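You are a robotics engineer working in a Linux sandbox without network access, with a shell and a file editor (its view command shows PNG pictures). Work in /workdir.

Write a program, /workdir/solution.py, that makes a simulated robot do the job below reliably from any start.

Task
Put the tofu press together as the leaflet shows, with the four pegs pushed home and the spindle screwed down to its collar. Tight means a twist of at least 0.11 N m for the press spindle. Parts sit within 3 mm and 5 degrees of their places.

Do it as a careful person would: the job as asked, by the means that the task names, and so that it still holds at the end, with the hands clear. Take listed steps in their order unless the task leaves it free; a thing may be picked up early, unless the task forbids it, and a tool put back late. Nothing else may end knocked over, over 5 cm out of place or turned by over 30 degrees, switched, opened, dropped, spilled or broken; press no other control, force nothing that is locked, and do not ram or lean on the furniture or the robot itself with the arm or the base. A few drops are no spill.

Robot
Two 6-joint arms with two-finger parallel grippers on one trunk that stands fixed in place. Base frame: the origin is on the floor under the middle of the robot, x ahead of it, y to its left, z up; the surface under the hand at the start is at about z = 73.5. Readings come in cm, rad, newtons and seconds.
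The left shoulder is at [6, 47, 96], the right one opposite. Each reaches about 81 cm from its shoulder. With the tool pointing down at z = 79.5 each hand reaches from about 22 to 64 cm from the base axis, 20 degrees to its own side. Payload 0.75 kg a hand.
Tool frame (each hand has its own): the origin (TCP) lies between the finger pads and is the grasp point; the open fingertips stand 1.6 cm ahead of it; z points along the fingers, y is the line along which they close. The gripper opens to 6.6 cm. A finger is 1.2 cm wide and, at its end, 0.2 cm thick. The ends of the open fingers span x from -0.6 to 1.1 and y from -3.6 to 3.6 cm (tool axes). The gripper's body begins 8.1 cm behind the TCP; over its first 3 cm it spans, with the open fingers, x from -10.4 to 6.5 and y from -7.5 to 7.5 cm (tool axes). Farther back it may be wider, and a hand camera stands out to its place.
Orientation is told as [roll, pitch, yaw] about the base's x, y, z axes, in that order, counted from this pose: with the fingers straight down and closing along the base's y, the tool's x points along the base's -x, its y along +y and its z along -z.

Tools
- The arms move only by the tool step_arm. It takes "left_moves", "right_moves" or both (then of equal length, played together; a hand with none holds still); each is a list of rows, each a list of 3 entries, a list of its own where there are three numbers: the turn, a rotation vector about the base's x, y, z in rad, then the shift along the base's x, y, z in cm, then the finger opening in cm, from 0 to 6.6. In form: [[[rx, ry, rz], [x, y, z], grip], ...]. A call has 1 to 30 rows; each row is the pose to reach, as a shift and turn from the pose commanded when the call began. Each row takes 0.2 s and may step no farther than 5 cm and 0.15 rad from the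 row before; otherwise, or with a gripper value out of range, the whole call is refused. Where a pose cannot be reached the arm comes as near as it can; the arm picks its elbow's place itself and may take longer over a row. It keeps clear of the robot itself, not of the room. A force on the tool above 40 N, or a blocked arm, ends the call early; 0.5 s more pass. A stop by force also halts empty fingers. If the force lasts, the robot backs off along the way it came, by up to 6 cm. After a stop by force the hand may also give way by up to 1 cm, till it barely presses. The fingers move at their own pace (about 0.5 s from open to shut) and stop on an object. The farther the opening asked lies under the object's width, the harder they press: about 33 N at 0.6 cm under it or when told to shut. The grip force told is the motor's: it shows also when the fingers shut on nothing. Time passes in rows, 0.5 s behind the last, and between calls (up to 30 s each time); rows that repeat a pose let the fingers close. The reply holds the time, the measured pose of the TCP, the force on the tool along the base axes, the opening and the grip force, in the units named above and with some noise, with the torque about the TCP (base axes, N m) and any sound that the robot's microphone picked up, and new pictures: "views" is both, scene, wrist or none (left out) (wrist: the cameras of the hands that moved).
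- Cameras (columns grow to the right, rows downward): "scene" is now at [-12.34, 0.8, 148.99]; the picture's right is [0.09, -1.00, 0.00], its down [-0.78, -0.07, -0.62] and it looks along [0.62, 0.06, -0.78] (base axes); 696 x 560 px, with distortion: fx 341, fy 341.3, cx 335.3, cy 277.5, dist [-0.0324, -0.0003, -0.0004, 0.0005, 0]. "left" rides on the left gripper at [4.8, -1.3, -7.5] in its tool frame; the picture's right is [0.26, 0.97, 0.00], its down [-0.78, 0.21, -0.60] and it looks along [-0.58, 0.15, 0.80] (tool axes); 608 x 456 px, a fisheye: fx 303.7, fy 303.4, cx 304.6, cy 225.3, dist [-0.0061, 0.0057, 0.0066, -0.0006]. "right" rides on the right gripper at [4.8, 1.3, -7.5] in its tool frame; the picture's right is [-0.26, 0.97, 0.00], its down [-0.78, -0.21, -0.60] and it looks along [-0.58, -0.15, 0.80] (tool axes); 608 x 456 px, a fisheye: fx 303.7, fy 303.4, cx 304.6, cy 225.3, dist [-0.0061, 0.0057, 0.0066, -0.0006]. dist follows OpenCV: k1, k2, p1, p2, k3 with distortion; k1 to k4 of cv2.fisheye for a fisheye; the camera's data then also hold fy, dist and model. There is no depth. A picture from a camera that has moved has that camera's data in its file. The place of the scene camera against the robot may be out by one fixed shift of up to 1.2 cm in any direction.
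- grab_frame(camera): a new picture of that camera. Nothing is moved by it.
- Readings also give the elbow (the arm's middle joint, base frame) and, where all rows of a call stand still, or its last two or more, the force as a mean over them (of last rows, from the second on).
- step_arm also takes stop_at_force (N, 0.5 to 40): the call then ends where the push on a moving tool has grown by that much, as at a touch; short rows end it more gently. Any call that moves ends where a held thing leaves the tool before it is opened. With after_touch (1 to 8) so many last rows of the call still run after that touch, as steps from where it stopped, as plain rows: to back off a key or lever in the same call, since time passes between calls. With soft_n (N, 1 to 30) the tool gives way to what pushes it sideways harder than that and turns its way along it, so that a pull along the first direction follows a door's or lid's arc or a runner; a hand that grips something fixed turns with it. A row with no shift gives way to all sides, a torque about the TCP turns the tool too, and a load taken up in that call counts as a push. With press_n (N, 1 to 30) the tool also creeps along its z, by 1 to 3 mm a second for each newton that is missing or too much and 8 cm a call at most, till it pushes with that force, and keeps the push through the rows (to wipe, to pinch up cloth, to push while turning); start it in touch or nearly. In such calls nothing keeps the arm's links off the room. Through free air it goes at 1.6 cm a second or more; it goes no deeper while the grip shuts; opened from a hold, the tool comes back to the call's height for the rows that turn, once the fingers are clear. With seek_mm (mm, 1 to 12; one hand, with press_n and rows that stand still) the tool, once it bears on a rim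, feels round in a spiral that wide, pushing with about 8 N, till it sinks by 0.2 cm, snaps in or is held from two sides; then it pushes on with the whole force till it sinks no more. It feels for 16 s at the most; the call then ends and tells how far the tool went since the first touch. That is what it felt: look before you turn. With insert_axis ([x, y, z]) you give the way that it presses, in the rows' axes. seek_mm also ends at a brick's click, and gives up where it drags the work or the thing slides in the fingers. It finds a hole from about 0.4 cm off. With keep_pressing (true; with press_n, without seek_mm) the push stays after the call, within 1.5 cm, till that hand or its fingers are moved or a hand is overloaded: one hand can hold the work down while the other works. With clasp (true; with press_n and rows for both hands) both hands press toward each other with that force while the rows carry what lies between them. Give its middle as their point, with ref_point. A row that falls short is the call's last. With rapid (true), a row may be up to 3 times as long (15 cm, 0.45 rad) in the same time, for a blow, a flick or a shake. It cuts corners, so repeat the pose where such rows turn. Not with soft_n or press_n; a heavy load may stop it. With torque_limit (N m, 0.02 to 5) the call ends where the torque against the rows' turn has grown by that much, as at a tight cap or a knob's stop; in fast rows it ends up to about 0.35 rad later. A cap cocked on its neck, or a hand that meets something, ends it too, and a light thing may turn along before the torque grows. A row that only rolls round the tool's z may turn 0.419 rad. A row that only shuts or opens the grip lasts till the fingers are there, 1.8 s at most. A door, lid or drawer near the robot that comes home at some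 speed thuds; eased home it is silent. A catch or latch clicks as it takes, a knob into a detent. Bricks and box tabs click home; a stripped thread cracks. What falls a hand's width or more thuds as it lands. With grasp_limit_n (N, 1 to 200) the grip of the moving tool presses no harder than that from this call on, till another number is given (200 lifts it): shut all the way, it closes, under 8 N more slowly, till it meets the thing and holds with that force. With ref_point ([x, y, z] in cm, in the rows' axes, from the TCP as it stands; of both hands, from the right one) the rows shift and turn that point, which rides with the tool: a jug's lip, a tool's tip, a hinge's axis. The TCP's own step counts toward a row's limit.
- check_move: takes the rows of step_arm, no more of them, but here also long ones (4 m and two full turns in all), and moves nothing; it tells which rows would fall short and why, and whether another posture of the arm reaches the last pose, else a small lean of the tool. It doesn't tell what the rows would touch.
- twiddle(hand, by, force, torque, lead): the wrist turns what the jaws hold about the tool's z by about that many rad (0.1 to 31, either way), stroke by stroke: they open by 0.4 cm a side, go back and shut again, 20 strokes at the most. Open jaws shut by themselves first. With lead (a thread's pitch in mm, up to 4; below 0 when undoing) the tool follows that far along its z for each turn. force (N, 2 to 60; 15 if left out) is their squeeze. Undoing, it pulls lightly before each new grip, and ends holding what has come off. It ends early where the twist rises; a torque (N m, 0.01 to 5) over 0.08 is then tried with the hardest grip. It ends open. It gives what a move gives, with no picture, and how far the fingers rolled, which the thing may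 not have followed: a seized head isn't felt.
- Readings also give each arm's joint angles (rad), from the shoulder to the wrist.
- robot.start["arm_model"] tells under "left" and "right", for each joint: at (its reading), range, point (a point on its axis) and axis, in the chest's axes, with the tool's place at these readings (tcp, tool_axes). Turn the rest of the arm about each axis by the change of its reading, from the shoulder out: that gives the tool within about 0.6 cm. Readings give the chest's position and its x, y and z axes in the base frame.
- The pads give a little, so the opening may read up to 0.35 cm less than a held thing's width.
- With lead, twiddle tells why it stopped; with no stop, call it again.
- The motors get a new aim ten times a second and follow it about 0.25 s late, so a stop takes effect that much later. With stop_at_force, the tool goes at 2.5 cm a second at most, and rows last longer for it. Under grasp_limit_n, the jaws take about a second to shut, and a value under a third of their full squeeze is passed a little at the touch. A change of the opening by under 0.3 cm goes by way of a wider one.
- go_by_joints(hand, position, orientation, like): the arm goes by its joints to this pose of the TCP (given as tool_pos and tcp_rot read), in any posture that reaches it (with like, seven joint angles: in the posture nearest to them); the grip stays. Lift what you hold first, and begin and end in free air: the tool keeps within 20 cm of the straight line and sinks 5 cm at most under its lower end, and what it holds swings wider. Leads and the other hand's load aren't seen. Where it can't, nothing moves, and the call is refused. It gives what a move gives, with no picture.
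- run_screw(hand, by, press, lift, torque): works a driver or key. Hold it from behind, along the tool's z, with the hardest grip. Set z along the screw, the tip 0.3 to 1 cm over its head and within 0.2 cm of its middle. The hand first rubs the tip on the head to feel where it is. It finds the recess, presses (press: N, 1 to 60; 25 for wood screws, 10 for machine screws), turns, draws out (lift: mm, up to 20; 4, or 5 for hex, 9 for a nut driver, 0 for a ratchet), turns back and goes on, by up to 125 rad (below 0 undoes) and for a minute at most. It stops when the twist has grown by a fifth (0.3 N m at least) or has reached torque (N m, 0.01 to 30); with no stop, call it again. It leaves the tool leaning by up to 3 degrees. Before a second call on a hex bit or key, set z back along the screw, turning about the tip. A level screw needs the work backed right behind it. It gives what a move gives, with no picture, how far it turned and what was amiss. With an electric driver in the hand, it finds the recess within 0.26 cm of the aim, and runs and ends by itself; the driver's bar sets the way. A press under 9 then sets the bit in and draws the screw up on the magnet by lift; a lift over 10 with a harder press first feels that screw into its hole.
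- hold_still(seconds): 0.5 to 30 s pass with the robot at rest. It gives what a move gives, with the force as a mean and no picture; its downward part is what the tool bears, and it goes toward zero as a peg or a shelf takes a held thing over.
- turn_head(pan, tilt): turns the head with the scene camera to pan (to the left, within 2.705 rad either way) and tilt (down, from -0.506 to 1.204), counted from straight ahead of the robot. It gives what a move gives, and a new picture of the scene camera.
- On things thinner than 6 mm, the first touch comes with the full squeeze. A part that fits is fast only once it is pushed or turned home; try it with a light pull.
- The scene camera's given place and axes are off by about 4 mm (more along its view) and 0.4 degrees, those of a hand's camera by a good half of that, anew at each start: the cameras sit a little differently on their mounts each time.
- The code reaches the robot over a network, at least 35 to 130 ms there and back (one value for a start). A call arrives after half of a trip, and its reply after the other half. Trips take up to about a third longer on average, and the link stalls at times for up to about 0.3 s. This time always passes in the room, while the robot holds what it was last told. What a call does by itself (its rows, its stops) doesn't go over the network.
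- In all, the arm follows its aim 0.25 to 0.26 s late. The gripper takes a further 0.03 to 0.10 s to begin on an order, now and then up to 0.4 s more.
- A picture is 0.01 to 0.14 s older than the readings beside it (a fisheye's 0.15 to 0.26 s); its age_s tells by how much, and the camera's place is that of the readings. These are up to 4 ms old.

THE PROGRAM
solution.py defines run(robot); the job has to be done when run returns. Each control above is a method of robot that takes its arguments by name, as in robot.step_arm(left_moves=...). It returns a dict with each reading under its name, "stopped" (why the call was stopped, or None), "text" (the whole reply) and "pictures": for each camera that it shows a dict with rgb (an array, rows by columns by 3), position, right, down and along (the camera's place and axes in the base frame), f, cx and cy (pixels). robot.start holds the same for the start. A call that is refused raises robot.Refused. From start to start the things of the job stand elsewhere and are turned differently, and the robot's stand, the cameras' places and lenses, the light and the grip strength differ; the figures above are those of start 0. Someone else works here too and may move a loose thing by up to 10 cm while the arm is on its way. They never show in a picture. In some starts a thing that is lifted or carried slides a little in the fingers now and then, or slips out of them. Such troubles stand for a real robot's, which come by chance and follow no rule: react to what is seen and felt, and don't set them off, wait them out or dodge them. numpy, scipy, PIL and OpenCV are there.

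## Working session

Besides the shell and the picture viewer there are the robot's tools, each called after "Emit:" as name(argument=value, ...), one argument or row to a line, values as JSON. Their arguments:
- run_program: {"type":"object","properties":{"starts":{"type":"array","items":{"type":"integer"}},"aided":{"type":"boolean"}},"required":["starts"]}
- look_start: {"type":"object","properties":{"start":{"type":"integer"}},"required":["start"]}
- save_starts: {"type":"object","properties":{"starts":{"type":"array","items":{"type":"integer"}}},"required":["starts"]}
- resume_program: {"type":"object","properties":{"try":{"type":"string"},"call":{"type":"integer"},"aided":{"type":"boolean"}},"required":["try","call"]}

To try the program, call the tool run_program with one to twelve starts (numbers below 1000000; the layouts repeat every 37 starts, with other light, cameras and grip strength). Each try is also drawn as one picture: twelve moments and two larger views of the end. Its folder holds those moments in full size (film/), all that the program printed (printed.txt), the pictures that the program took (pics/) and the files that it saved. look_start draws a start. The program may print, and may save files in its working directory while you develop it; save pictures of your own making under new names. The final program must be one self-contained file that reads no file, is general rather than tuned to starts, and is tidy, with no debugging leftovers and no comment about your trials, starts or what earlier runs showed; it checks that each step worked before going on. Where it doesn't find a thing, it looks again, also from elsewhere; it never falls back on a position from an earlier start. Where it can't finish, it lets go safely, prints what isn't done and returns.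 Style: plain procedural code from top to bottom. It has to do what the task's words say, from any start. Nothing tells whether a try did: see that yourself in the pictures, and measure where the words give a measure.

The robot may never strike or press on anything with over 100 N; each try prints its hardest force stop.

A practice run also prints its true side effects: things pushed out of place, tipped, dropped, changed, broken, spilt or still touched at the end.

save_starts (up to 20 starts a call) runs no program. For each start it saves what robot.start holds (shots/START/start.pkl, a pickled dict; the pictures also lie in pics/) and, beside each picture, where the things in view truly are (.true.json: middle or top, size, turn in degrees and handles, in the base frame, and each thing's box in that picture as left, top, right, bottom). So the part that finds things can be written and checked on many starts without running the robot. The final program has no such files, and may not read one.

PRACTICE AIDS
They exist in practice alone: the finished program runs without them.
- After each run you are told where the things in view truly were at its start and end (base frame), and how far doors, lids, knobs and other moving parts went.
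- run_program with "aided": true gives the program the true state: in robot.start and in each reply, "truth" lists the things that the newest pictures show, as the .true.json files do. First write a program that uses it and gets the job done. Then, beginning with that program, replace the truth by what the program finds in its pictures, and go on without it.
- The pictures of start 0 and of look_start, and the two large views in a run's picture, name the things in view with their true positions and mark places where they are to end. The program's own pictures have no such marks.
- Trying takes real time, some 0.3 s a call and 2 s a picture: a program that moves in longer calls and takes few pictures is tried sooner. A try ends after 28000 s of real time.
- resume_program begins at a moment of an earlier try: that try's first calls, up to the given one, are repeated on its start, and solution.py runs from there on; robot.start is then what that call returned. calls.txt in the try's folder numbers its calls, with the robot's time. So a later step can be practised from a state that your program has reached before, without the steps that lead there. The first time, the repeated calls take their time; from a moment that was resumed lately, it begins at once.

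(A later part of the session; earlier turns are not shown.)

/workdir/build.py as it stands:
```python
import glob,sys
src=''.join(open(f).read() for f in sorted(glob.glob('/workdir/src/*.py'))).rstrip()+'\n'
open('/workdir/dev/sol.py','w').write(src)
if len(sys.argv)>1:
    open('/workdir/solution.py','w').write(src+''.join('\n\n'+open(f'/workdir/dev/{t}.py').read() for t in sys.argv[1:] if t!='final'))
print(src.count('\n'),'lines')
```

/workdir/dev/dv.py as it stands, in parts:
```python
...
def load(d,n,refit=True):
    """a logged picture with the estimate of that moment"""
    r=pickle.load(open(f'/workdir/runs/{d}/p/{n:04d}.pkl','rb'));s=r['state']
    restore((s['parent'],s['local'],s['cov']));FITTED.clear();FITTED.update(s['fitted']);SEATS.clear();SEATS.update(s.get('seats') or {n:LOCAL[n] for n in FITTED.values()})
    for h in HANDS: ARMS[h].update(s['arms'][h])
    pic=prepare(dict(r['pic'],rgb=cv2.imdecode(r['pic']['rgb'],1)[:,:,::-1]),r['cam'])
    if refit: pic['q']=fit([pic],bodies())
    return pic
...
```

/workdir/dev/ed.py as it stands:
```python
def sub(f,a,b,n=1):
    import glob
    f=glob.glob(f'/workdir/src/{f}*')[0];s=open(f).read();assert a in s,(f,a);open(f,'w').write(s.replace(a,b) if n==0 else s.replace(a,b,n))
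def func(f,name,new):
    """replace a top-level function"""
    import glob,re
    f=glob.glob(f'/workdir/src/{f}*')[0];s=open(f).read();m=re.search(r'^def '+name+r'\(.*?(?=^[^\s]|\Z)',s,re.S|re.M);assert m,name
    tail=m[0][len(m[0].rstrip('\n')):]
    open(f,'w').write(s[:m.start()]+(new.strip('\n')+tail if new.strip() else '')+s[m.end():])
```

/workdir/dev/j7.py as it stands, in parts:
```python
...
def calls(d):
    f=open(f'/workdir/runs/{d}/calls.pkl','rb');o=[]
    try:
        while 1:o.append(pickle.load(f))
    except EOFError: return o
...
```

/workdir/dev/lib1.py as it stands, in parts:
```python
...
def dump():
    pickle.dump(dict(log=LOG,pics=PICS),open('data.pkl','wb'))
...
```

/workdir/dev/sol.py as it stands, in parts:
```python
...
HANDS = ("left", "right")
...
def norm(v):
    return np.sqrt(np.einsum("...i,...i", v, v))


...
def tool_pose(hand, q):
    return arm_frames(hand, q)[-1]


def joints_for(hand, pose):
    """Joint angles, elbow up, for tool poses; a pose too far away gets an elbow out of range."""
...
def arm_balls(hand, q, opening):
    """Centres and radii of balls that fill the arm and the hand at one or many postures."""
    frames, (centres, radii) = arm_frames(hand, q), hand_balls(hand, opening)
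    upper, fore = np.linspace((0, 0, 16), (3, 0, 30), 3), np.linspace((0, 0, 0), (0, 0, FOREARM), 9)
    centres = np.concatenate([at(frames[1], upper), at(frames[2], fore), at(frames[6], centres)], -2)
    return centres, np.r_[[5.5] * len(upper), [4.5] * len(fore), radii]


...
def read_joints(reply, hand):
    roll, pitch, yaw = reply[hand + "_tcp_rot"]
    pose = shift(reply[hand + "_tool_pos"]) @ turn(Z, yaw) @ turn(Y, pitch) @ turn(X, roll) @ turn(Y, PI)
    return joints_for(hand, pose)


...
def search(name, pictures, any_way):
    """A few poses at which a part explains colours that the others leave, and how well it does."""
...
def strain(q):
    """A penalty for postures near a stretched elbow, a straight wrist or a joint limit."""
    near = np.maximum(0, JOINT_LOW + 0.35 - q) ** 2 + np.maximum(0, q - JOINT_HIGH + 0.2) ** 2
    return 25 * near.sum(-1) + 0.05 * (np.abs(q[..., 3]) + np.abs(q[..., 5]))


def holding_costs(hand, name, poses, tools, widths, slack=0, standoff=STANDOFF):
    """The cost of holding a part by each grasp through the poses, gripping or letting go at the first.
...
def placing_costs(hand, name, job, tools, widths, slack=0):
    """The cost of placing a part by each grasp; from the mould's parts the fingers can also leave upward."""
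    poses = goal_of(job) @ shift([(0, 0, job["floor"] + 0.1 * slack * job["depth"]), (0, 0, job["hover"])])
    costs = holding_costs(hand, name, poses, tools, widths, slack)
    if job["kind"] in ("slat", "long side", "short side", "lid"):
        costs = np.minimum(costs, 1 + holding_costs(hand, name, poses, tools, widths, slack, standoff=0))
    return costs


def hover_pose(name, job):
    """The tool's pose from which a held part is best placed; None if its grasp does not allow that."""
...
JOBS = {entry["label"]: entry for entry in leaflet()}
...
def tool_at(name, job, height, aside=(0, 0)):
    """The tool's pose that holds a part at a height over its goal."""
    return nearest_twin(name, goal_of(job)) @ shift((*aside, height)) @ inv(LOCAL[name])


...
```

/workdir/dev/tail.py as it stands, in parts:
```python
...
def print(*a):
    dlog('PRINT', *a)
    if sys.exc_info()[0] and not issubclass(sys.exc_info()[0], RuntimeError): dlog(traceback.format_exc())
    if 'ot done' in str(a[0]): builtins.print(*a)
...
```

```bash
cd /workdir/dev; W=200 ./lg 017_start228 812 945 | grep -v 'look.rest\|follow.*travel' | cut -c1-175 | sed 's/LOOK lr [0-9.]*s//; s/bed:[^ ]* //' | head -120
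```

```text
 812 942.0  peg 2:93/0.74 bed [-8.38 0.02 89.71] 
 813 943.2 reach_for.glide l n2 e[0.19 0.02 -0.06] F[-7.9,7.8,1.4] w4.59
 814 944.0 reach_for.glide l n1 e[0.23 -0.02 -0.1] F[6.8,-6.1,-3.9] w4.59
 815 945.3 GRIP left peg 2 w 1.43 1.6 at [-0.58 0.16 5.85] z [0.97 -0.26 0.] tilt 75 off [0.13 -0. 0.01 -0. 0.01 -0.]
 817 948.3 get_clear.glide r n4 e[-0.09 0.35 0.02] F[5.5,6.5,-7.4] w2.36
 818 952.5 fit_part.travel l n18 e[0.31 0.07 0.04] F[-6.6,6.3,-1.3] mis[-0.09 -0.07 6.09][-0.1 0.4 -0.1]
 819 957.8 watch.travel r n21 e[-0.09 0.31 0.12] F[-16.4,-9.9,-0.9] mis[-0.13 -0.05 6.1][-0. 0.4 -0.3]
 822 958.6 REGAIN peg 2 True
 822 958.6  peg 2:86/0.58 peg 4:12/0.65 bed [-8.4 0.02 89.73] mis[-0.33 -0.1 6.01][0. 1.6 -0.2]
 823 960.9 line_up.settle l n4 e[-0.05 0.05 0.16] F[-9.3,9.1,-2.2] mis[-0.13 -0.02 4.9][-0. 0.2 -0.1]
 824 962.2 line_up.settle l n4 e[-0.06 0.09 0.03] F[-8.2,5.9,-0.7] mis[0.02 -0.09 4.41][-0. -0.2 0.]
 825 963.8 line_up.settle l n4 e[-0.19 -0.1 0.03] F[-9.7,8.1,-2.6] mis[0.04 0.08 4.54][-0.1 0.1 0.]
 826 965.1 line_up.settle l n4 e[-0.08 0.05 -0.25] F[-9.4,8.8,-1.5] mis[0.28 -0.12 4.43][0.1 0.1 -0.1]
 827 966.5 line_up.settle l n4 e[0.19 0.02 0.04] F[-9.9,7.6,-1.3] mis[0. -0.01 4.16][0.2 0.1 0.2]
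 830 967.2  peg 2:79/0.51 peg 4:28/0.71 bed [-8.4 0.02 89.73] mis[-0.14 0.05 4.14][0.4 1.1 0.1]
 831 968.9 line_up.settle l n4 e[0.39 -0.13 -0.06] F[-10.4,7.9,-2.1] mis[0.15 0.1 3.96][0.1 0. 0.1]
 832 970.2 line_up.settle l n4 e[-0.18 -0.01 -0.05] F[-10.0,8.6,-1.6] mis[0.1 -0.03 4.53][-0.1 0.1 -0.2]
 833 971.6 line_up.settle l n4 e[-0.05 0.07 0.11] F[-10.7,7.8,-1.9] mis[-0.07 -0.06 4.4][-0. 0. -0.]
 834 972.9 line_up.settle l n4 e[-0.07 0.17 0.02] F[-9.6,7.7,-1.1] mis[0.01 -0.18 4.42][-0.1 -0.2 0.2]
 837 973.6 REGAIN peg 2 True
 837 973.6  peg 2:85/0.59 peg 4:24/0.72 bed [-8.4 0.01 89.75] mis[-0.45 -0.03 4.4][0.8 3.2 0.2]
 838 975.8 line_up.settle l n4 e[-0.02 0.05 -0.09] F[-9.8,8.6,-2.1] mis[0.12 -0.09 4.37][-0.1 0.1 -0.1]
 839 977.1 line_up.settle l n4 e[0.07 -0.04 0.01] F[-10.6,8.2,-1.2] mis[0.06 0.03 4.28][0. -0. 0.]
 842 977.9  peg 2:81/0.57 peg 3:8/0.77 peg 4:14/0.72 bed [-8.4 0.01 89.75] mis[0.02 0.04 4.24][0.1 0.7 0.]
 843 979.0 place.start_in l n1 e[-0.27 -0.17 -0.04] F[-12.8,8.7,-2.5] mis[0.17 0.17 3.52][0.2 -0.3 0.2]
 846 979.7 REGAIN bed True
 846 979.7  peg 2:80/0.62 peg 3:8/0.61 peg 4:22/0.70 bed [-8.39 0.03 89.78] mis[0.06 0.21 3.8][0.6 0.3 0.3]
 847 985.5 start_in.rub l n19 e[-0.41 -0.25 -0.17] F[-7.0,4.3,1.2] mis[0.31 0.22 3.76][0.1 -0.8 0.1]
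 850 986.3 REGAIN bed True
 850 986.3  peg 2:79/0.60 peg 3:8/0.72 peg 4:19/0.68 bed [-8.42 0.03 89.73] mis[-0.21 0.34 3.84][1. 2.9 0.1]
 851 988.3 draw_out.glide l n1 e[-0.05 -0.25 0.19] F[11.6,-10.2,0.0] mis[-0.26 0.63 5.04][1.2 2.9 0.2]
 854 989.1 REGAIN bed True
 854 989.1  peg 2:79/0.57 peg 3:10/0.76 bed [-8.42 0.01 89.81] mis[-0.33 0.71 4.77][1.5 3.8 0.2]
 856 1004.6 watch.travel r n58 e[-0. -0.22 -0.31] F[-0.7,1.5,2.7] mis[-0.47 0.74 4.88][1.7 3.8 0.3]
 859 1005.3 REGAIN peg 2 True
 859 1005.3  peg 2:64/0.59 peg 4:23/0.60 bed [-8.4 0.01 89.72] mis[-0.47 0.69 4.87][1. 4.4 0.3]
 860 1007.7 line_up.settle l n4 e[-0.09 -0.04 0.11] F[-10.7,8.7,-1.8] mis[-0.02 0.05 4.94][-0. -0.2 -0.1]
 861 1009.0 line_up.settle l n4 e[-0.03 -0. 0.03] F[-11.4,9.1,-1.1] mis[0.02 -0. 4.38][0.1 0.1 0.]
 864 1009.8  peg 2:74/0.60 peg 4:22/0.69 bed [-8.39 0.01 89.72] mis[0.04 0.02 4.32][0.4 0.1 0.]
 865 1010.9 place.start_in l n1 e[-0.21 -0.14 0.1] F[-13.6,8.7,-1.3] mis[0. 0.19 3.46][0.4 -0.1 -0.1]
 868 1011.6 REGAIN bed True
 868 1011.6  peg 2:59/0.65 peg 3:9/0.58 peg 4:22/0.63 bed [-8.36 -0.02 89.67] mis[-0.08 0.16 3.61][0.6 0.4 -0.1]
 869 1017.5 start_in.rub l n19 e[-0.47 -0.32 -0.3] F[-9.1,4.7,0.5] mis[0.44 0.28 3.64][0.4 -0.7 0.3]
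 872 1018.3 REGAIN bed True
 872 1018.3  peg 2:57/0.61 peg 3:10/0.62 peg 4:22/0.59 bed [-8.36 -0.01 89.62] mis[0.16 0.35 3.78][1. 2.3 0.3]
 873 1020.6 draw_out.glide l n2 e[-0.03 -0.2 -0.06] F[14.1,-10.1,0.1] mis[0.31 0.52 5.02][1.2 2.3 0.5]
 876 1021.4 REGAIN bed True
 876 1021.4  peg 2:58/0.61 peg 3:9/0.59 peg 4:23/0.59 bed [-8.38 -0.01 89.76] mis[0.07 0.61 4.73][2.1 4.8 0.6]
 877 1029.6 watch.travel r n28 e[0.2 -0.24 -0.09] F[-11.3,-8.7,-1.3] mis[-0. 0.61 4.79][2.1 4.8 0.6]
 880 1030.3 REGAIN peg 2 True
 880 1030.3  peg 2:61/0.64 peg 3:9/0.63 peg 4:11/0.86 bed [-8.39 0. 89.71] mis[-0.07 0.68 4.83][2.6 4.9 0.6]
 881 1032.5 line_up.settle l n4 e[-0.01 0.06 -0.09] F[-12.9,8.9,-2.5] mis[0.11 -0.12 4.86][-0.2 0.2 0.3]
 882 1033.9 line_up.settle l n4 e[-0.1 -0.05 0.04] F[-13.2,9.3,-1.6] mis[0.02 0.05 4.45][0.1 0.1 -0.]
 883 1035.2 line_up.settle l n4 e[-0.08 0.04 -0.18] F[-13.1,8.7,-2.7] mis[0.24 -0.08 4.43][0.2 -0.2 -0.2]
 884 1036.6 line_up.settle l n4 e[0.05 -0.08 0.03] F[-13.5,9.1,-2.1] mis[0.07 0.05 4.3][-0.2 -0.1 0.1]
 887 1037.3  peg 2:65/0.50 peg 3:10/0.67 peg 4:11/0.83 bed [-8.39 -0. 89.69] mis[-0.05 0.1 4.22][0.2 0.2 0.2]
 888 1039.0 line_up.settle l n4 e[0.02 0.06 0.15] F[-12.4,8.3,-1.8] mis[-0.13 -0.04 4.33][-0. 0.3 -0.]
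 889 1040.3 line_up.settle l n4 e[-0.1 -0.11 0.11] F[-12.1,9.0,-0.8] mis[-0.02 0.12 4.45][0. -0. 0.1]
 890 1041.7 line_up.settle l n4 e[0.03 0.04 -0.05] F[-13.4,10.2,-2.1] mis[0.1 -0.07 4.32][-0. -0. 0.2]
 893 1042.5  peg 2:64/0.58 peg 3:9/0.63 peg 4:11/0.86 bed [-8.4 -0. 89.71] mis[-0.02 -0.04 4.27][0.1 0.4 0.2]
 894 1043.5 place.start_in l n1 e[-0.23 -0.23 -0.09] F[-15.8,8.9,-1.3] mis[0.25 0.23 3.48][0.5 -0.5 0.]
 897 1044.2 REGAIN bed True
 897 1044.2  upright 2:60/0.51 peg 2:59/0.60 peg 3:11/0.57 peg 4:11/0.84 bed [-8.37 -0. 89.68] mis[0.09 0.2 3.55][0.8 0.8 0.1]
 898 1049.9 start_in.rub l n19 e[-0.36 -0.35 -0.09] F[-17.9,10.8,-2.3] mis[0.25 0.37 3.46][0.5 -0.7 0.1]
 901 1050.7 REGAIN bed True
 901 1050.7  upright 2:66/0.51 peg 2:42/0.61 peg 3:10/0.62 peg 4:11/0.85 bed [-8.32 0.03 89.51] mis[-0.09 0.49 3.58][0.9 1.8 0.1]
 902 1052.8 draw_out.glide l n2 e[-0.01 -0.06 -0.19] F[15.0,-10.9,-0.8] mis[0.17 0.5 5.01][1.1 1.7 0.2]
 905 1053.6 REGAIN bed True
 905 1053.6  peg 2:60/0.62 peg 3:9/0.65 peg 4:13/0.77 bed [-8.37 0.05 89.51] mis[-0.05 0.54 4.95][1.3 3.3 0.3]
 906 1058.6 watch.travel r n14 e[-0.15 0.07 0.] F[-9.0,-4.8,0.2] mis[-0.1 0.56 5.][1.3 3.3 0.3]
 909 1059.3 REGAIN peg 2 True
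 909 1059.3  peg 2:76/0.59 peg 3:9/0.75 peg 4:11/0.59 bed [-8.36 0.05 89.44] mis[-0.15 0.56 5.03][0.7 3.4 0.3]
 910 1061.7 line_up.settle l n4 e[0.04 0.12 -0.17] F[-13.2,10.1,-1.2] mis[0.21 -0.16 4.82][0.1 -0.2 -0.1]
 911 1063.1 line_up.settle l n4 e[0.16 -0.19 0.15] F[-14.5,10.1,-1.1] mis[-0.05 0.18 4.19][-0.2 0.1 -0.1]
 912 1064.4 line_up.settle l n4 e[0.11 0.04 -0.] F[-14.2,9.3,-2.2] mis[0.04 -0.04 4.24][0.1 0.1 0.1]
 915 1065.2  peg 2:74/0.54 peg 3:10/0.77 peg 4:11/0.53 bed [-8.35 0.05 89.44] mis[-0.03 -0.03 4.2][0.3 0.1 0.1]
 916 1066.8 line_up.settle l n4 e[0.02 -0.06 -0.02] F[-14.9,10.1,-1.1] mis[0.13 0.05 4.33][0.1 -0.4 0.]
 917 1068.2 line_up.settle l n4 e[-0.16 0.05 -0.06] F[-14.1,9.2,-1.1] mis[0.11 -0.06 4.51][0.2 -0. -0.2]
 918 1069.5 line_up.settle l n4 e[0.01 -0.11 0.16] F[-14.6,9.1,-1.8] mis[-0.07 0.11 4.34][-0.2 0. 0.]
 919 1071.1 line_up.settle l n4 e[0.04 0.19 0.04] F[-14.3,9.7,-2.4] mis[-0.03 -0.2 4.31][-0.1 -0. 0.]
 922 1071.8  peg 2:73/0.53 peg 3:9/0.69 peg 4:12/0.62 bed [-8.35 0.05 89.45] mis[0.01 -0.15 4.26][-0.1 -0.1 0.1]
 923 1073.0 place.start_in l n1 e[-0.24 -0.04 0.09] F[-17.2,11.2,-2.0] mis[-0.04 0.05 3.49][0. 0.2 -0.3]
 926 1073.8 REGAIN bed True
 926 1073.8  upright 2:89/0.50 peg 2:60/0.66 peg 3:11/0.76 peg 4:10/0.62 bed [-8.33 0.03 89.33] mis[-0.39 0.16 3.66][0.7 2.5 -0.1]
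 927 1079.4 start_in.rub l n19 e[-0.11 -0.08 -0.28] F[-14.7,10.7,-2.4] mis[0.26 0.02 3.32][0.1 0.3 0.1]
 930 1080.2 REGAIN bed True
 930 1080.2  peg 2:45/0.60 peg 3:14/0.70 peg 4:9/0.57 bed [-8.4 0.04 89.5] mis[-0.07 0.06 3.18][0.7 2.1 0.2]
 931 1082.3 push_home.glide l n2 e[-0.33 -0.1 -0.04] F[-18.3,12.3,-2.1] mis[0.04 0.08 2.52][-0.1 0.3 0.3]
 934 1083.1 REGAIN bed True
 934 1083.1  peg 2:44/0.67 peg 3:10/0.70 peg 4:10/0.63 bed [-8.4 0.02 89.33] mis[-0.02 0.05 2.61][-0. 1.1 0.4]
 935 1085.4 push_home.glide l n2 e[-0.2 -0.11 -0.01] F[-16.5,11.4,-1.9] mis[0.04 0.09 1.81][-0.1 -0. 0.]
 938 1086.1 REGAIN bed True
 938 1086.1  peg 2:32/0.76 peg 3:9/0.67 bed [-8.39 0.02 89.44] mis[-0.07 0.03 1.87][0.2 1. 0.1]
 938 1086.1 PRINT upper left peg: the left arm cannot reach
 939 1088.3 draw_out.glide l n3 e[-0.09 -0.25 -0.18] F[17.5,-12.7,0.3] mis[0.2 0.24 5.09][0.4 1.2 0.2]
 942 1089.1 REGAIN bed True
 942 1089.1  peg 2:72/0.69 peg 3:11/0.69 peg 4:12/0.62 bed [-8.39 0.02 89.57] mis[0.02 0.4 4.89][1.1 3.3 0.2]
 943 1091.3 get_clear.glide l n4 e[-0.08 -0.01 -0.19] F[-0.6,0.4,-5.7] mis[-3.69 1.38 4.96][1. 3.6 0.4]
```

```bash
cd /workdir/dev; W=260 ./lg 017_start225 160 200
```

```text
 160 206.8 place.start_in l n1 e[0.09 0.04 0.02] F[-6.6,6.5,2.7] mis[0.06 0.04 3.96][0.1 -0.1 0.1]
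 163 207.7 REGAIN bed True
 163 207.7 LOOK lr 1.3s bed:376/0.74 peg 1:81/0.75 bed [-8.5 0.02 90.04] mis[0.04 0.09 3.95][0.2 -0.1 0.1]
 164 210.1 push_home.glide l n2 e[-0.01 0.02 0.03] F[-5.8,6.5,3.0] mis[0.01 -0.03 2.96][0.1 -0. 0.]
 167 210.9 REGAIN bed True
 167 210.9 LOOK lr 1.1s bed:398/0.75 peg 1:69/0.74 bed [-8.5 0.02 90.03] mis[0.01 -0.01 2.93][0.1 -0. -0.]
 168 213.1 push_home.glide l n2 e[-0.04 -0.08 0.03] F[-6.8,7.4,3.0] mis[-0.09 -0. 1.97][0.1 0.1 -0.2]
 171 213.9 REGAIN bed True
 171 213.9 LOOK lr 1.2s bed:370/0.76 peg 1:54/0.73 bed [-8.49 0.01 90.08] mis[-0.04 0.02 1.98][0.3 0. -0.2]
 172 216.2 push_home.glide l n2 e[0.12 -0.08 0.06] F[-6.9,7.6,2.7] mis[-0.08 -0.02 0.86][0.1 -0.1 -0.]
 175 217.0 REGAIN bed True
 175 217.0 LOOK lr 1.2s bed:416/0.76 peg 1:39/0.72 bed [-8.49 0. 90.08] mis[-0.05 -0.01 0.86][-0. 0. 0.]
 176 219.4 TEXT left hand out of reach,approached as far as the arm can: row 2 (row 2: the arm would meet the other arm; short by 0.6 cm and 0.0 rad)
 176 219.4 push_home.glide l n2 e[-0.57 0. 0.01] F[-6.7,7.3,3.1] mis[-0.02 -0.01 0.44][0. 0.1 0.1]
 179 220.2 REGAIN bed True
 179 220.2 LOOK lr 1.2s bed:403/0.75 peg 1:29/0.75 bed [-8.5 0.01 90.09] mis[-0.05 -0.02 0.38][-0.1 0.2 0.1]
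 180 222.3 TEXT left hand out of reach,approached as far as the arm can: row 1 (row 1: the arm would meet the other arm; short by 0.9 cm and 0.017 rad)
 180 222.3 push_home.glide l n1 e[-0.55 -0.04 0.01] F[-5.4,6.6,1.8] mis[-0.05 -0.03 0.35][-0.3 0.1 0.1]
 183 223.1 REGAIN bed True
 183 223.1 LOOK lr 1.1s bed:370/0.75 peg 1:31/0.73 bed [-8.51 0.01 90.08] mis[-0.06 -0.03 0.34][-0.2 0.1 0.1]
 185 226.4 TEXT left hand out of reach,approached as far as the arm can: row 1 (row 1: the arm would meet the other arm; short by 0.6 cm and 0.0 rad)
 185 226.4 get_clear.glide l n4 e[1.77 1.11 -3.37] F[-0.6,1.0,-3.0] mis[-0.06 -0.03 0.34][-0.2 0.1 0.1]
 188 227.2 REGAIN peg 1 True
 188 227.2 LOOK lr 0.7s bed:377/0.76 peg 1:43/0.73 bed [-8.51 0.01 90.04] mis[-0.02 -0.15 0.32][-2.5 1. 0.1]
 189 234.6 travel.travel r n26 e[0.12 -0.08 0.25] F[5.0,1.6,5.8] mis[-0.02 -0.15 0.32][-2.5 1. 0.1]
 190 237.0 TEXT stopped in row 9 (left hand): the held thing left the tool; the commanded pose is now the measured one
 190 237.0 PRINT lower left peg: the left arm was stopped: stopped in row 9 (left hand): the held thing left the tool; the commanded pose is now the measured one
 194 237.9 LOOK slr 0.4s bed:400/0.58 upright 2:69/0.52 peg 1:15/0.45 peg 2:43/0.67 peg 3:42/0.78 peg 4:37/0.75 bed [-8.59 0.04 90.09] mis[-0.02 -0.12 0.32][-2.4 0.9 0.1]
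 195 244.0 poke.travel l n22 e[0.11 -0.01 0.48] F[0.7,-2.2,3.2] mis[-0.02 -0.12 0.32][-2.4 0.9 0.1]
 197 244.8 LOOK l 0.1s bed:118/0.66 peg 1:29/0.72 bed [-8.6 0.07 90.13] mis[-0.01 -0.09 0.32][-2.8 0.9 0.1]
 198 245.9 poke.glide l n2 e[-0.08 0.03 0.08] F[-4.4,6.4,4.5] mis[-0.01 -0.09 0.32][-2.8 0.9 0.1]
 199 246.9 poke.glide l n2 e[0.05 -0.01 0.08] F[-4.9,6.3,3.7] mis[-0.01 -0.09 0.32][-2.8 0.9 0.1]
```

```bash
cd /workdir/dev; grep -c 'meet the other arm' ../runs/01[2-7]*/log.txt | grep -v ':0'; grep -h 'out of reach, app' ../runs/01[3-7]*/log.txt | sed 's/.*(row [0-9]*: //; s/; short.*//' | sort | uniq -c; grep -c 'cannot reach' ../runs/01[2-7]*/log.txt | grep -v ':0'; cat > t11.py <<'E'
from dv import *
import glob
for f in sorted(glob.glob('/workdir/runs/01[2-7]*/calls.pkl')):
    fh=open(f,'rb');last=-99;low=[]
    while True:
        try: c=pickle.load(fh)
        except EOFError: break
        r=c['r']
        if c['k']!='step_arm': continue
        q={h:read_joints(r,h) for h in HANDS};a,ra=arm_balls('left',q['left'],r['left_grip_width']);b,rb=arm_balls('right',q['right'],r['right_grip_width'])
        D=norm(a[:,None]-b)-ra[:,None]-rb;i,j=np.unravel_index(D.argmin(),D.shape)
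        def nm(i): return 'upper' if i<3 else 'fore%d'%i if i<12 else 'finger' if i<92 else 'body%d'%(i-92)
        if 'meet the other arm' in r['text']:
            if c['n']>last+20: print(f.split('/')[-2],c['n'],c['who'],'gap %.1f'%D.min(),nm(i),nm(j))
            last=c['n']
E
python t11.py
```

```text
../runs/017_start225/log.txt:3
      3 the arm would meet the other arm
../runs/013_start73/log.txt:1
../runs/016_start92/log.txt:1
../runs/017_start228/log.txt:1
017_start225 176 send gap 0.5 fore11 finger
```

```bash
cd /workdir/dev; sed -n '/^def line_up/,/^def start_in/p' ../src/70_task.py; cat > t12.py <<'E'
from dv import *
import glob,re
rows=[]
for d in sorted(glob.glob('/workdir/runs/01[3-7]*')):
    fh=open(d+'/calls.pkl','rb');C={}
    while True:
        try: c=pickle.load(fh);C[c['n']]=c
        except EOFError: break
    job=None;cur=None
    for l in open(d+'/log.txt'):
        w=l.split()
        if len(w)<3 or not w[0].isdigit(): continue
        if w[2]=='JOB': job=' '.join(w[4:]);cur=None
        if 'peg' not in job or 'secur' in job: continue
        if w[2]=='GRIP':
            z=[float(x) for x in re.search(r' z \[([^\]]*)\]',l)[1].split()];a=[float(x) for x in re.search(r' at \[([^\]]*)\]',l)[1].split()];cur=dict(run=d[-12:],job=job,hand=w[3],zz=z[2],S=0,R=0,L=0,t0=float(w[1]),t=0)
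        if cur and w[2]=='place.start_in':
            if not cur['S']:
                q=read_joints(C[int(w[0])]['r'],cur['hand']);cur['q']=q;T=tool_pose(cur['hand'],q);cur['tilt']=np.degrees(np.arccos(-T[2,2]));cur['yz']=abs(T[2,1]);rows.append(cur)
            cur['S']+=1
        if cur and w[2].endswith('.rub'): cur['R']+=1
        if cur and w[2].startswith(('line_up','push_home')): cur['L']+=1;cur['t']=float(w[1])-cur['t0']
pickle.dump(rows,open('t12.pkl','wb'))
for job in ['lower left peg','lower right peg','upper left peg','upper right peg']:
    print(job)
    R=[r for r in rows if r['job']==job]
    for key in sorted({(r['hand'],round(r['zz'],1)) for r in R}):
        S=[r for r in R if (r['hand'],round(r['zz'],1))==key]
        print('  ',key,len(S),'rubs %.1f'%np.mean([r['R'] for r in S]),'t %.0f'%np.mean([r['t'] for r in S]),'elbow %.2f'%np.mean([r['q'][2] for r in S]),'strain %.2f'%np.mean([strain(r['q']) for r in S]),[r['R'] for r in S])
E
python t12.py
```

```text
def line_up(robot, name, job, aside):
    """Hold a part half a stride over the mouth of its place, as exactly as the cameras can tell."""
    hand, heading, height = PARENT[name], -goal_of(job)[:3, Z], job["depth"] + STRIDE / 2
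    settle(robot, hand, tool_at(name, job, height + 0.5, aside), heading, 0, at(LOCAL[name], job["tips"]), 1)
    for attempt in range(3):
        tool, tips = tool_at(name, job, height, aside), at(LOCAL[name], job["tips"])
        if off_line(at(tool, tips) - at(pose_of(hand), tips), heading) < 0.08 * attempt:
            break
        settle(robot, hand, tool, heading, 0.06, tips)
        look(robot)


def approach(name, job, aside):
    """The postures of the run-up that ends half a stride inside the mouth of a part's place."""
    tool = tool_at(name, job, job["depth"] + STRIDE / 2, aside)
    return run_up(PARENT[name], tool, -goal_of(job)[:3, Z], at(tool @ LOCAL[name], job["tips"]).mean(0))


def look_after_push(robot, name):
    shaken(PARENT[name])
    look(robot, doubted="bed" if PARTS[name] == "peg" else None)


def rub(robot, name, job, aside=(0, 0)):
    """Move a part round in a small spiral while it bears lightly on what stops it."""
    hand, height, share = PARENT[name], misfit(name, job)[0] - 0.45, np.linspace(0, 1, 20)[1:, None]
    spiral = 0.3 * np.minimum(share / 0.75, (1 - share) / 0.25) ** 0.7 * np.c_[np.cos(17 * share), np.sin(17 * share)]
    follow(robot, hand, joints_for(hand, np.array([tool_at(name, job, height, spot) for spot in spiral + aside])), 0)


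def start_in(robot, name, job):
lower left peg
   ('left', -0.8) 2 rubs 0.5 t 43 elbow 1.88 strain 0.13 [0, 1]
   ('left', -0.6) 2 rubs 0.0 t 42 elbow 1.95 strain 0.12 [0, 0]
   ('left', -0.5) 27 rubs 0.0 t 43 elbow 1.86 strain 0.13 [0, 0, 0, 0, 0, 0, 0, 0, 0, 0, 0, 1, 0, 0, 0, 0, 0, 0, 0, 0, 0, 0, 0, 0, 0, 0, 0]
   ('left', -0.2) 1 rubs 0.0 t 33 elbow 1.68 strain 0.13 [0]
lower right peg
   ('left', -0.6) 1 rubs 1.0 t 48 elbow 1.16 strain 0.13 [1]
   ('left', -0.5) 10 rubs 0.3 t 48 elbow 1.05 strain 0.11 [1, 1, 0, 0, 1, 0, 0, 0, 0, 0]
   ('left', -0.3) 3 rubs 0.0 t 42 elbow 1.20 strain 0.12 [0, 0, 0]
   ('left', -0.2) 15 rubs 0.3 t 47 elbow 1.03 strain 0.13 [0, 1, 0, 1, 0, 0, 0, 1, 0, 0, 0, 0, 0, 1, 1]
   ('right', -0.6) 1 rubs 0.0 t 43 elbow 1.80 strain 0.13 [0]
   ('right', -0.5) 1 rubs 0.0 t 31 elbow 1.62 strain 0.14 [0]
upper left peg
   ('left', -0.9) 1 rubs 0.0 t 59 elbow 2.04 strain 0.12 [0]
   ('left', -0.3) 1 rubs 0.0 t 41 elbow 1.78 strain 0.12 [0]
   ('left', -0.2) 6 rubs 0.8 t 52 elbow 1.46 strain 0.12 [0, 2, 1, 0, 0, 2]
   ('left', 0.0) 14 rubs 1.0 t 64 elbow 1.29 strain 0.07 [1, 0, 0, 0, 0, 4, 0, 1, 0, 4, 4, 0, 0, 0]
   ('left', 0.2) 7 rubs 0.6 t 49 elbow 1.33 strain 0.07 [0, 0, 2, 0, 0, 0, 2]
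upper right peg
   ('left', -0.9) 1 rubs 1.0 t 46 elbow 0.98 strain 0.13 [1]
   ('left', -0.8) 1 rubs 1.0 t 51 elbow 0.95 strain 0.09 [1]
   ('left', -0.6) 1 rubs 1.0 t 43 elbow 0.92 strain 0.20 [1]
   ('left', -0.5) 5 rubs 0.6 t 46 elbow 0.99 strain 0.10 [0, 1, 1, 1, 0]
   ('left', -0.3) 17 rubs 0.6 t 45 elbow 1.05 strain 0.10 [0, 1, 0, 3, 1, 0, 1, 0, 0, 0, 1, 0, 0, 3, 0, 0, 0]
   ('left', -0.2) 1 rubs 1.0 t 54 elbow 1.16 strain 0.11 [1]
   ('left', -0.0) 1 rubs 0.0 t 34 elbow 1.22 strain 0.05 [0]
```

```bash
cd /workdir/dev; python - <<'E'
from dv import *
R=pickle.load(open('t12.pkl','rb'))
for r in sorted([r for r in R if r['job']=='upper left peg'],key=lambda r:r['R']): print(r['run'],r['R'],'%.0f'%r['t'],'zz %.1f'%r['zz'],r['q'].round(2),'tilt %.0f yz %.2f'%(r['tilt'],r['yz']))
fh=open('/workdir/runs/017_start228/calls.pkl','rb')
while True:
    try: c=pickle.load(fh)
    except EOFError: break
    if c['n'] in (843,894,923,931,935): print(read_joints(c['r'],'left'))
load('017_start228',938);j=JOBS['upper left peg']
for h in (3,2,1,0): print(joints_for('left',tool_at('peg 2',j,h)))
E
```

```text
/013_start59 0 39 zz -0.0 [-0.73  0.51  1.27 -0.02  1.39 -0.75] tilt 2 yz 0.00
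/013_start78 0 32 zz -0.2 [-0.75  0.41  1.45  0.1   1.22  2.32] tilt 7 yz 0.02
/015_start39 0 38 zz 0.0 [-0.77  0.52  1.27  0.03  1.37 -0.77] tilt 2 yz 0.03
/015_start61 0 41 zz -0.3 [-0.8   0.23  1.78  0.16  0.69  2.23] tilt 26 yz 0.24
/015_start62 0 40 zz 0.0 [-0.69  0.37  1.5   0.03  1.25  2.44] tilt 2 yz 0.01
/015_start64 0 37 zz 0.2 [-0.64  0.48  1.34 -0.11  1.43 -0.6 ] tilt 9 yz 0.02
/015_start65 0 34 zz 0.2 [-0.72  0.51  1.28 -0.07  1.42  2.45] tilt 6 yz 0.01
016_start110 0 36 zz -0.0 [-0.62  0.53  1.24  0.02  1.37 -0.54] tilt 1 yz 0.02
/016_start93 0 39 zz -0.0 [-0.67  0.53  1.25 -0.02  1.43  2.39] tilt 4 yz 0.02
/016_start96 0 46 zz 0.0 [-0.73  0.52  1.27 -0.04  1.41  2.39] tilt 4 yz 0.01
017_start100 0 40 zz 0.2 [-0.61  0.53  1.29 -0.29  1.27 -0.57] tilt 17 yz 0.26
017_start223 0 31 zz -0.2 [-0.79  0.4   1.47  0.09  1.17  2.25] tilt 8 yz 0.03
017_start225 0 41 zz -0.2 [-0.74  0.29  1.64  0.17  1.11  2.38] tilt 11 yz 0.05
017_start228 0 59 zz -0.9 [-1.05  0.36  2.04  1.66  0.96  0.8 ] tilt 68 yz 0.00
017_start232 0 45 zz 0.2 [-0.53  0.36  1.52 -0.11  1.38  2.63] tilt 10 yz 0.03
017_start234 0 40 zz -0.0 [-0.75  0.53  1.26  0.03  1.4  -0.75] tilt 3 yz 0.04
017_start235 0 40 zz 0.2 [-0.6   0.49  1.34 -0.35  1.35 -0.47] tilt 20 yz 0.28
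017_start236 0 33 zz 0.0 [-0.59  0.29  1.62  0.04  1.23 -0.61] tilt 2 yz 0.03
017_start238 0 38 zz 0.0 [-0.76  0.53  1.24  0.05  1.41 -0.74] tilt 4 yz 0.07
013_start103 1 36 zz 0.0 [-0.85  0.63  1.08  0.04  1.42  2.05] tilt 2 yz 0.01
/016_start79 1 38 zz -0.2 [-0.9   0.54  1.24  0.15  1.28  2.03] tilt 10 yz 0.01
/016_start95 1 56 zz 0.0 [-0.67  0.49  1.31  0.03  1.34 -0.68] tilt 2 yz 0.02
/015_start45 2 70 zz -0.2 [-0.82  0.39  1.47  0.14  1.15  2.26] tilt 10 yz 0.00
/016_start74 2 74 zz 0.2 [-0.63  0.56  1.2  -0.19  1.52 -0.69] tilt 14 yz 0.05
017_start233 2 99 zz -0.2 [-0.79  0.39  1.48  0.1   1.18  2.39] tilt 7 yz 0.01
017_start245 2 76 zz 0.2 [-0.62  0.5   1.33 -0.36  1.31 -0.59] tilt 20 yz 0.27
/016_start92 4 149 zz -0.0 [-0.62  0.52  1.25  0.    1.36 -0.66] tilt 0 yz 0.00
017_start228 4 140 zz 0.0 [-0.69  0.56  1.2  -0.12  1.48 -0.68] tilt 9 yz 0.03
017_start228 4 168 zz -0.0 [-0.72  0.51  1.28 -0.07  1.39  2.43] tilt 5 yz 0.02
[-0.693  0.558  1.201 -0.124  1.48  -0.678]
[-0.64   0.731  0.948 -0.26   1.757 -0.645]
[-0.62   0.803  0.842 -0.304  1.868 -0.644]
[-0.596  0.926  0.642 -0.357  2.003 -0.658]
[-0.587  1.028  0.448 -0.375  2.113 -0.681]
[-0.615  0.937  0.621 -0.315  2.017 -0.663]
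[-0.606  1.016  0.467 -0.323  2.091 -0.679]
[-0.596  1.152  0.197 -0.348  2.22  -0.721]
[-0.587  1.155  0.197 -0.343  2.22  -0.71 ]
```

```bash
cd /workdir/dev; cat > e41.py <<'E'
from ed import *
sub('50','''    """The cost of placing a part by each grasp; from the mould's parts the fingers can also leave upward."""
''','''    """The cost of placing a part by each grasp.

    From the mould's parts the fingers can also leave upward, and a peg is best pushed from behind.
    """
''')
sub('50','''        costs = np.minimum(costs, 1 + holding_costs(hand, name, poses, tools, widths, slack, standoff=0))
    return costs
''','''        costs = np.minimum(costs, 1 + holding_costs(hand, name, poses, tools, widths, slack, standoff=0))
    if job["kind"] == "peg":
        costs = costs + 2 * np.maximum(0, tools[..., Z, Z] + 0.35)
    return costs
''')
E
python e41.py; cd ..; python build.py tail cap; cd dev; (timeout 550 python stub.py 9 30 33 > o1.txt &  timeout 550 python stub.py 31 34 17 > o2.txt; wait); cat o1.txt o2.txt
```

```text
2401 lines
9 cpu78 t727 p268  upr:L29>29 upr:R29>29 peg:R0L61>29 peg:R0L52>42 sla:R40>39 sla:R20>19 lon:L29>29 lon:L9>9 sho:L40>40 sho:(!1.2 e2.24)L39>39 lid:L19>19 blo:R29>29 bea:L19>19 peg:R0L49>60 peg:R0L38>80 spi:R39>39 turn:l30/60 poke:l28r28l5r5
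30 cpu70 t806 p279 [slide slat 2 r [-0.  5.] -0.2]L39[down slat 2 [60. 33.]] upr:R59L46>29 upr:R29>29 peg:R0L55>29 peg:R0L52>42 sla:L30>30 sla:R30>29 lon:L29>29 lon:L9>10 sho:L40>40 sho:(!1.1 e2.24)L40>40 lid:L19>19 blo:R30>29 bea:L19>19 peg:R0L49>97 peg:R0L84>41 spi:R40>39 turn:l30/60 poke:l28r28l5r5
33 cpu74 t727 p273 R39[down lid [ 69. -38.]] upr:L29>29 upr:R30>30 peg:R0L61>30 peg:R0L89>31 sla:R40>39 sla:R19>19 lon:L29>29 lon:L10>10 sho:L40>40 sho:(!1.1 e2.24)L40>40 lid:R29>29 blo:L19>20 bea:L19>19 peg:R0L89>24 peg:R0L38>80 spi:R39>39 turn:l30/60 poke:l28r28l5r5
rss MB 185.88
31 cpu66 t720 p268  upr:R79>79 upr:R29>30 peg:R0L55>29 peg:R0L58>42 sla:L29>30 sla:R19>19 lon:L29>29 lon:L9>10 sho:L40>40 sho:(!1.2 e2.24)L39>39 lid:L19>19 blo:R29>29 bea:L20>19 peg:R0L59>49 peg:R0L89>35 spi:R39>39 turn:l30/60 poke:l28r28l5r5
34 cpu71 t787 p274 [slide slat 1 r [-4. -5.] -0.3] upr:R79>79 upr:R39>39 peg:R0L42>30 peg:R0L48>33 sla:R9L37>59 sla:R20>19 lon:L29>29 lon:L9>9 sho:L40>40 sho:(!1.1 e2.24)L39>39 lid:L19>19 blo:R29>29 bea:L19>19 peg:R0L89>24 peg:R0L89>35 spi:R39>39 turn:l30/60 poke:l28r28l5r5
17 cpu68 t736 p268  upr:R79>79 upr:R39>40 peg:R0L48>30 peg:R0L60>42 sla:R40>39 sla:R29>29 lon:L29>29 lon:L9>10 sho:L40>40 sho:(!1.1 e2.24)L40>40 lid:L19>19 blo:R29>29 bea:L19>19 peg:R0L76>33 peg:R0L89>35 spi:R40>39 turn:l30/60 poke:l28r28l5r5
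rss MB 180.836
```

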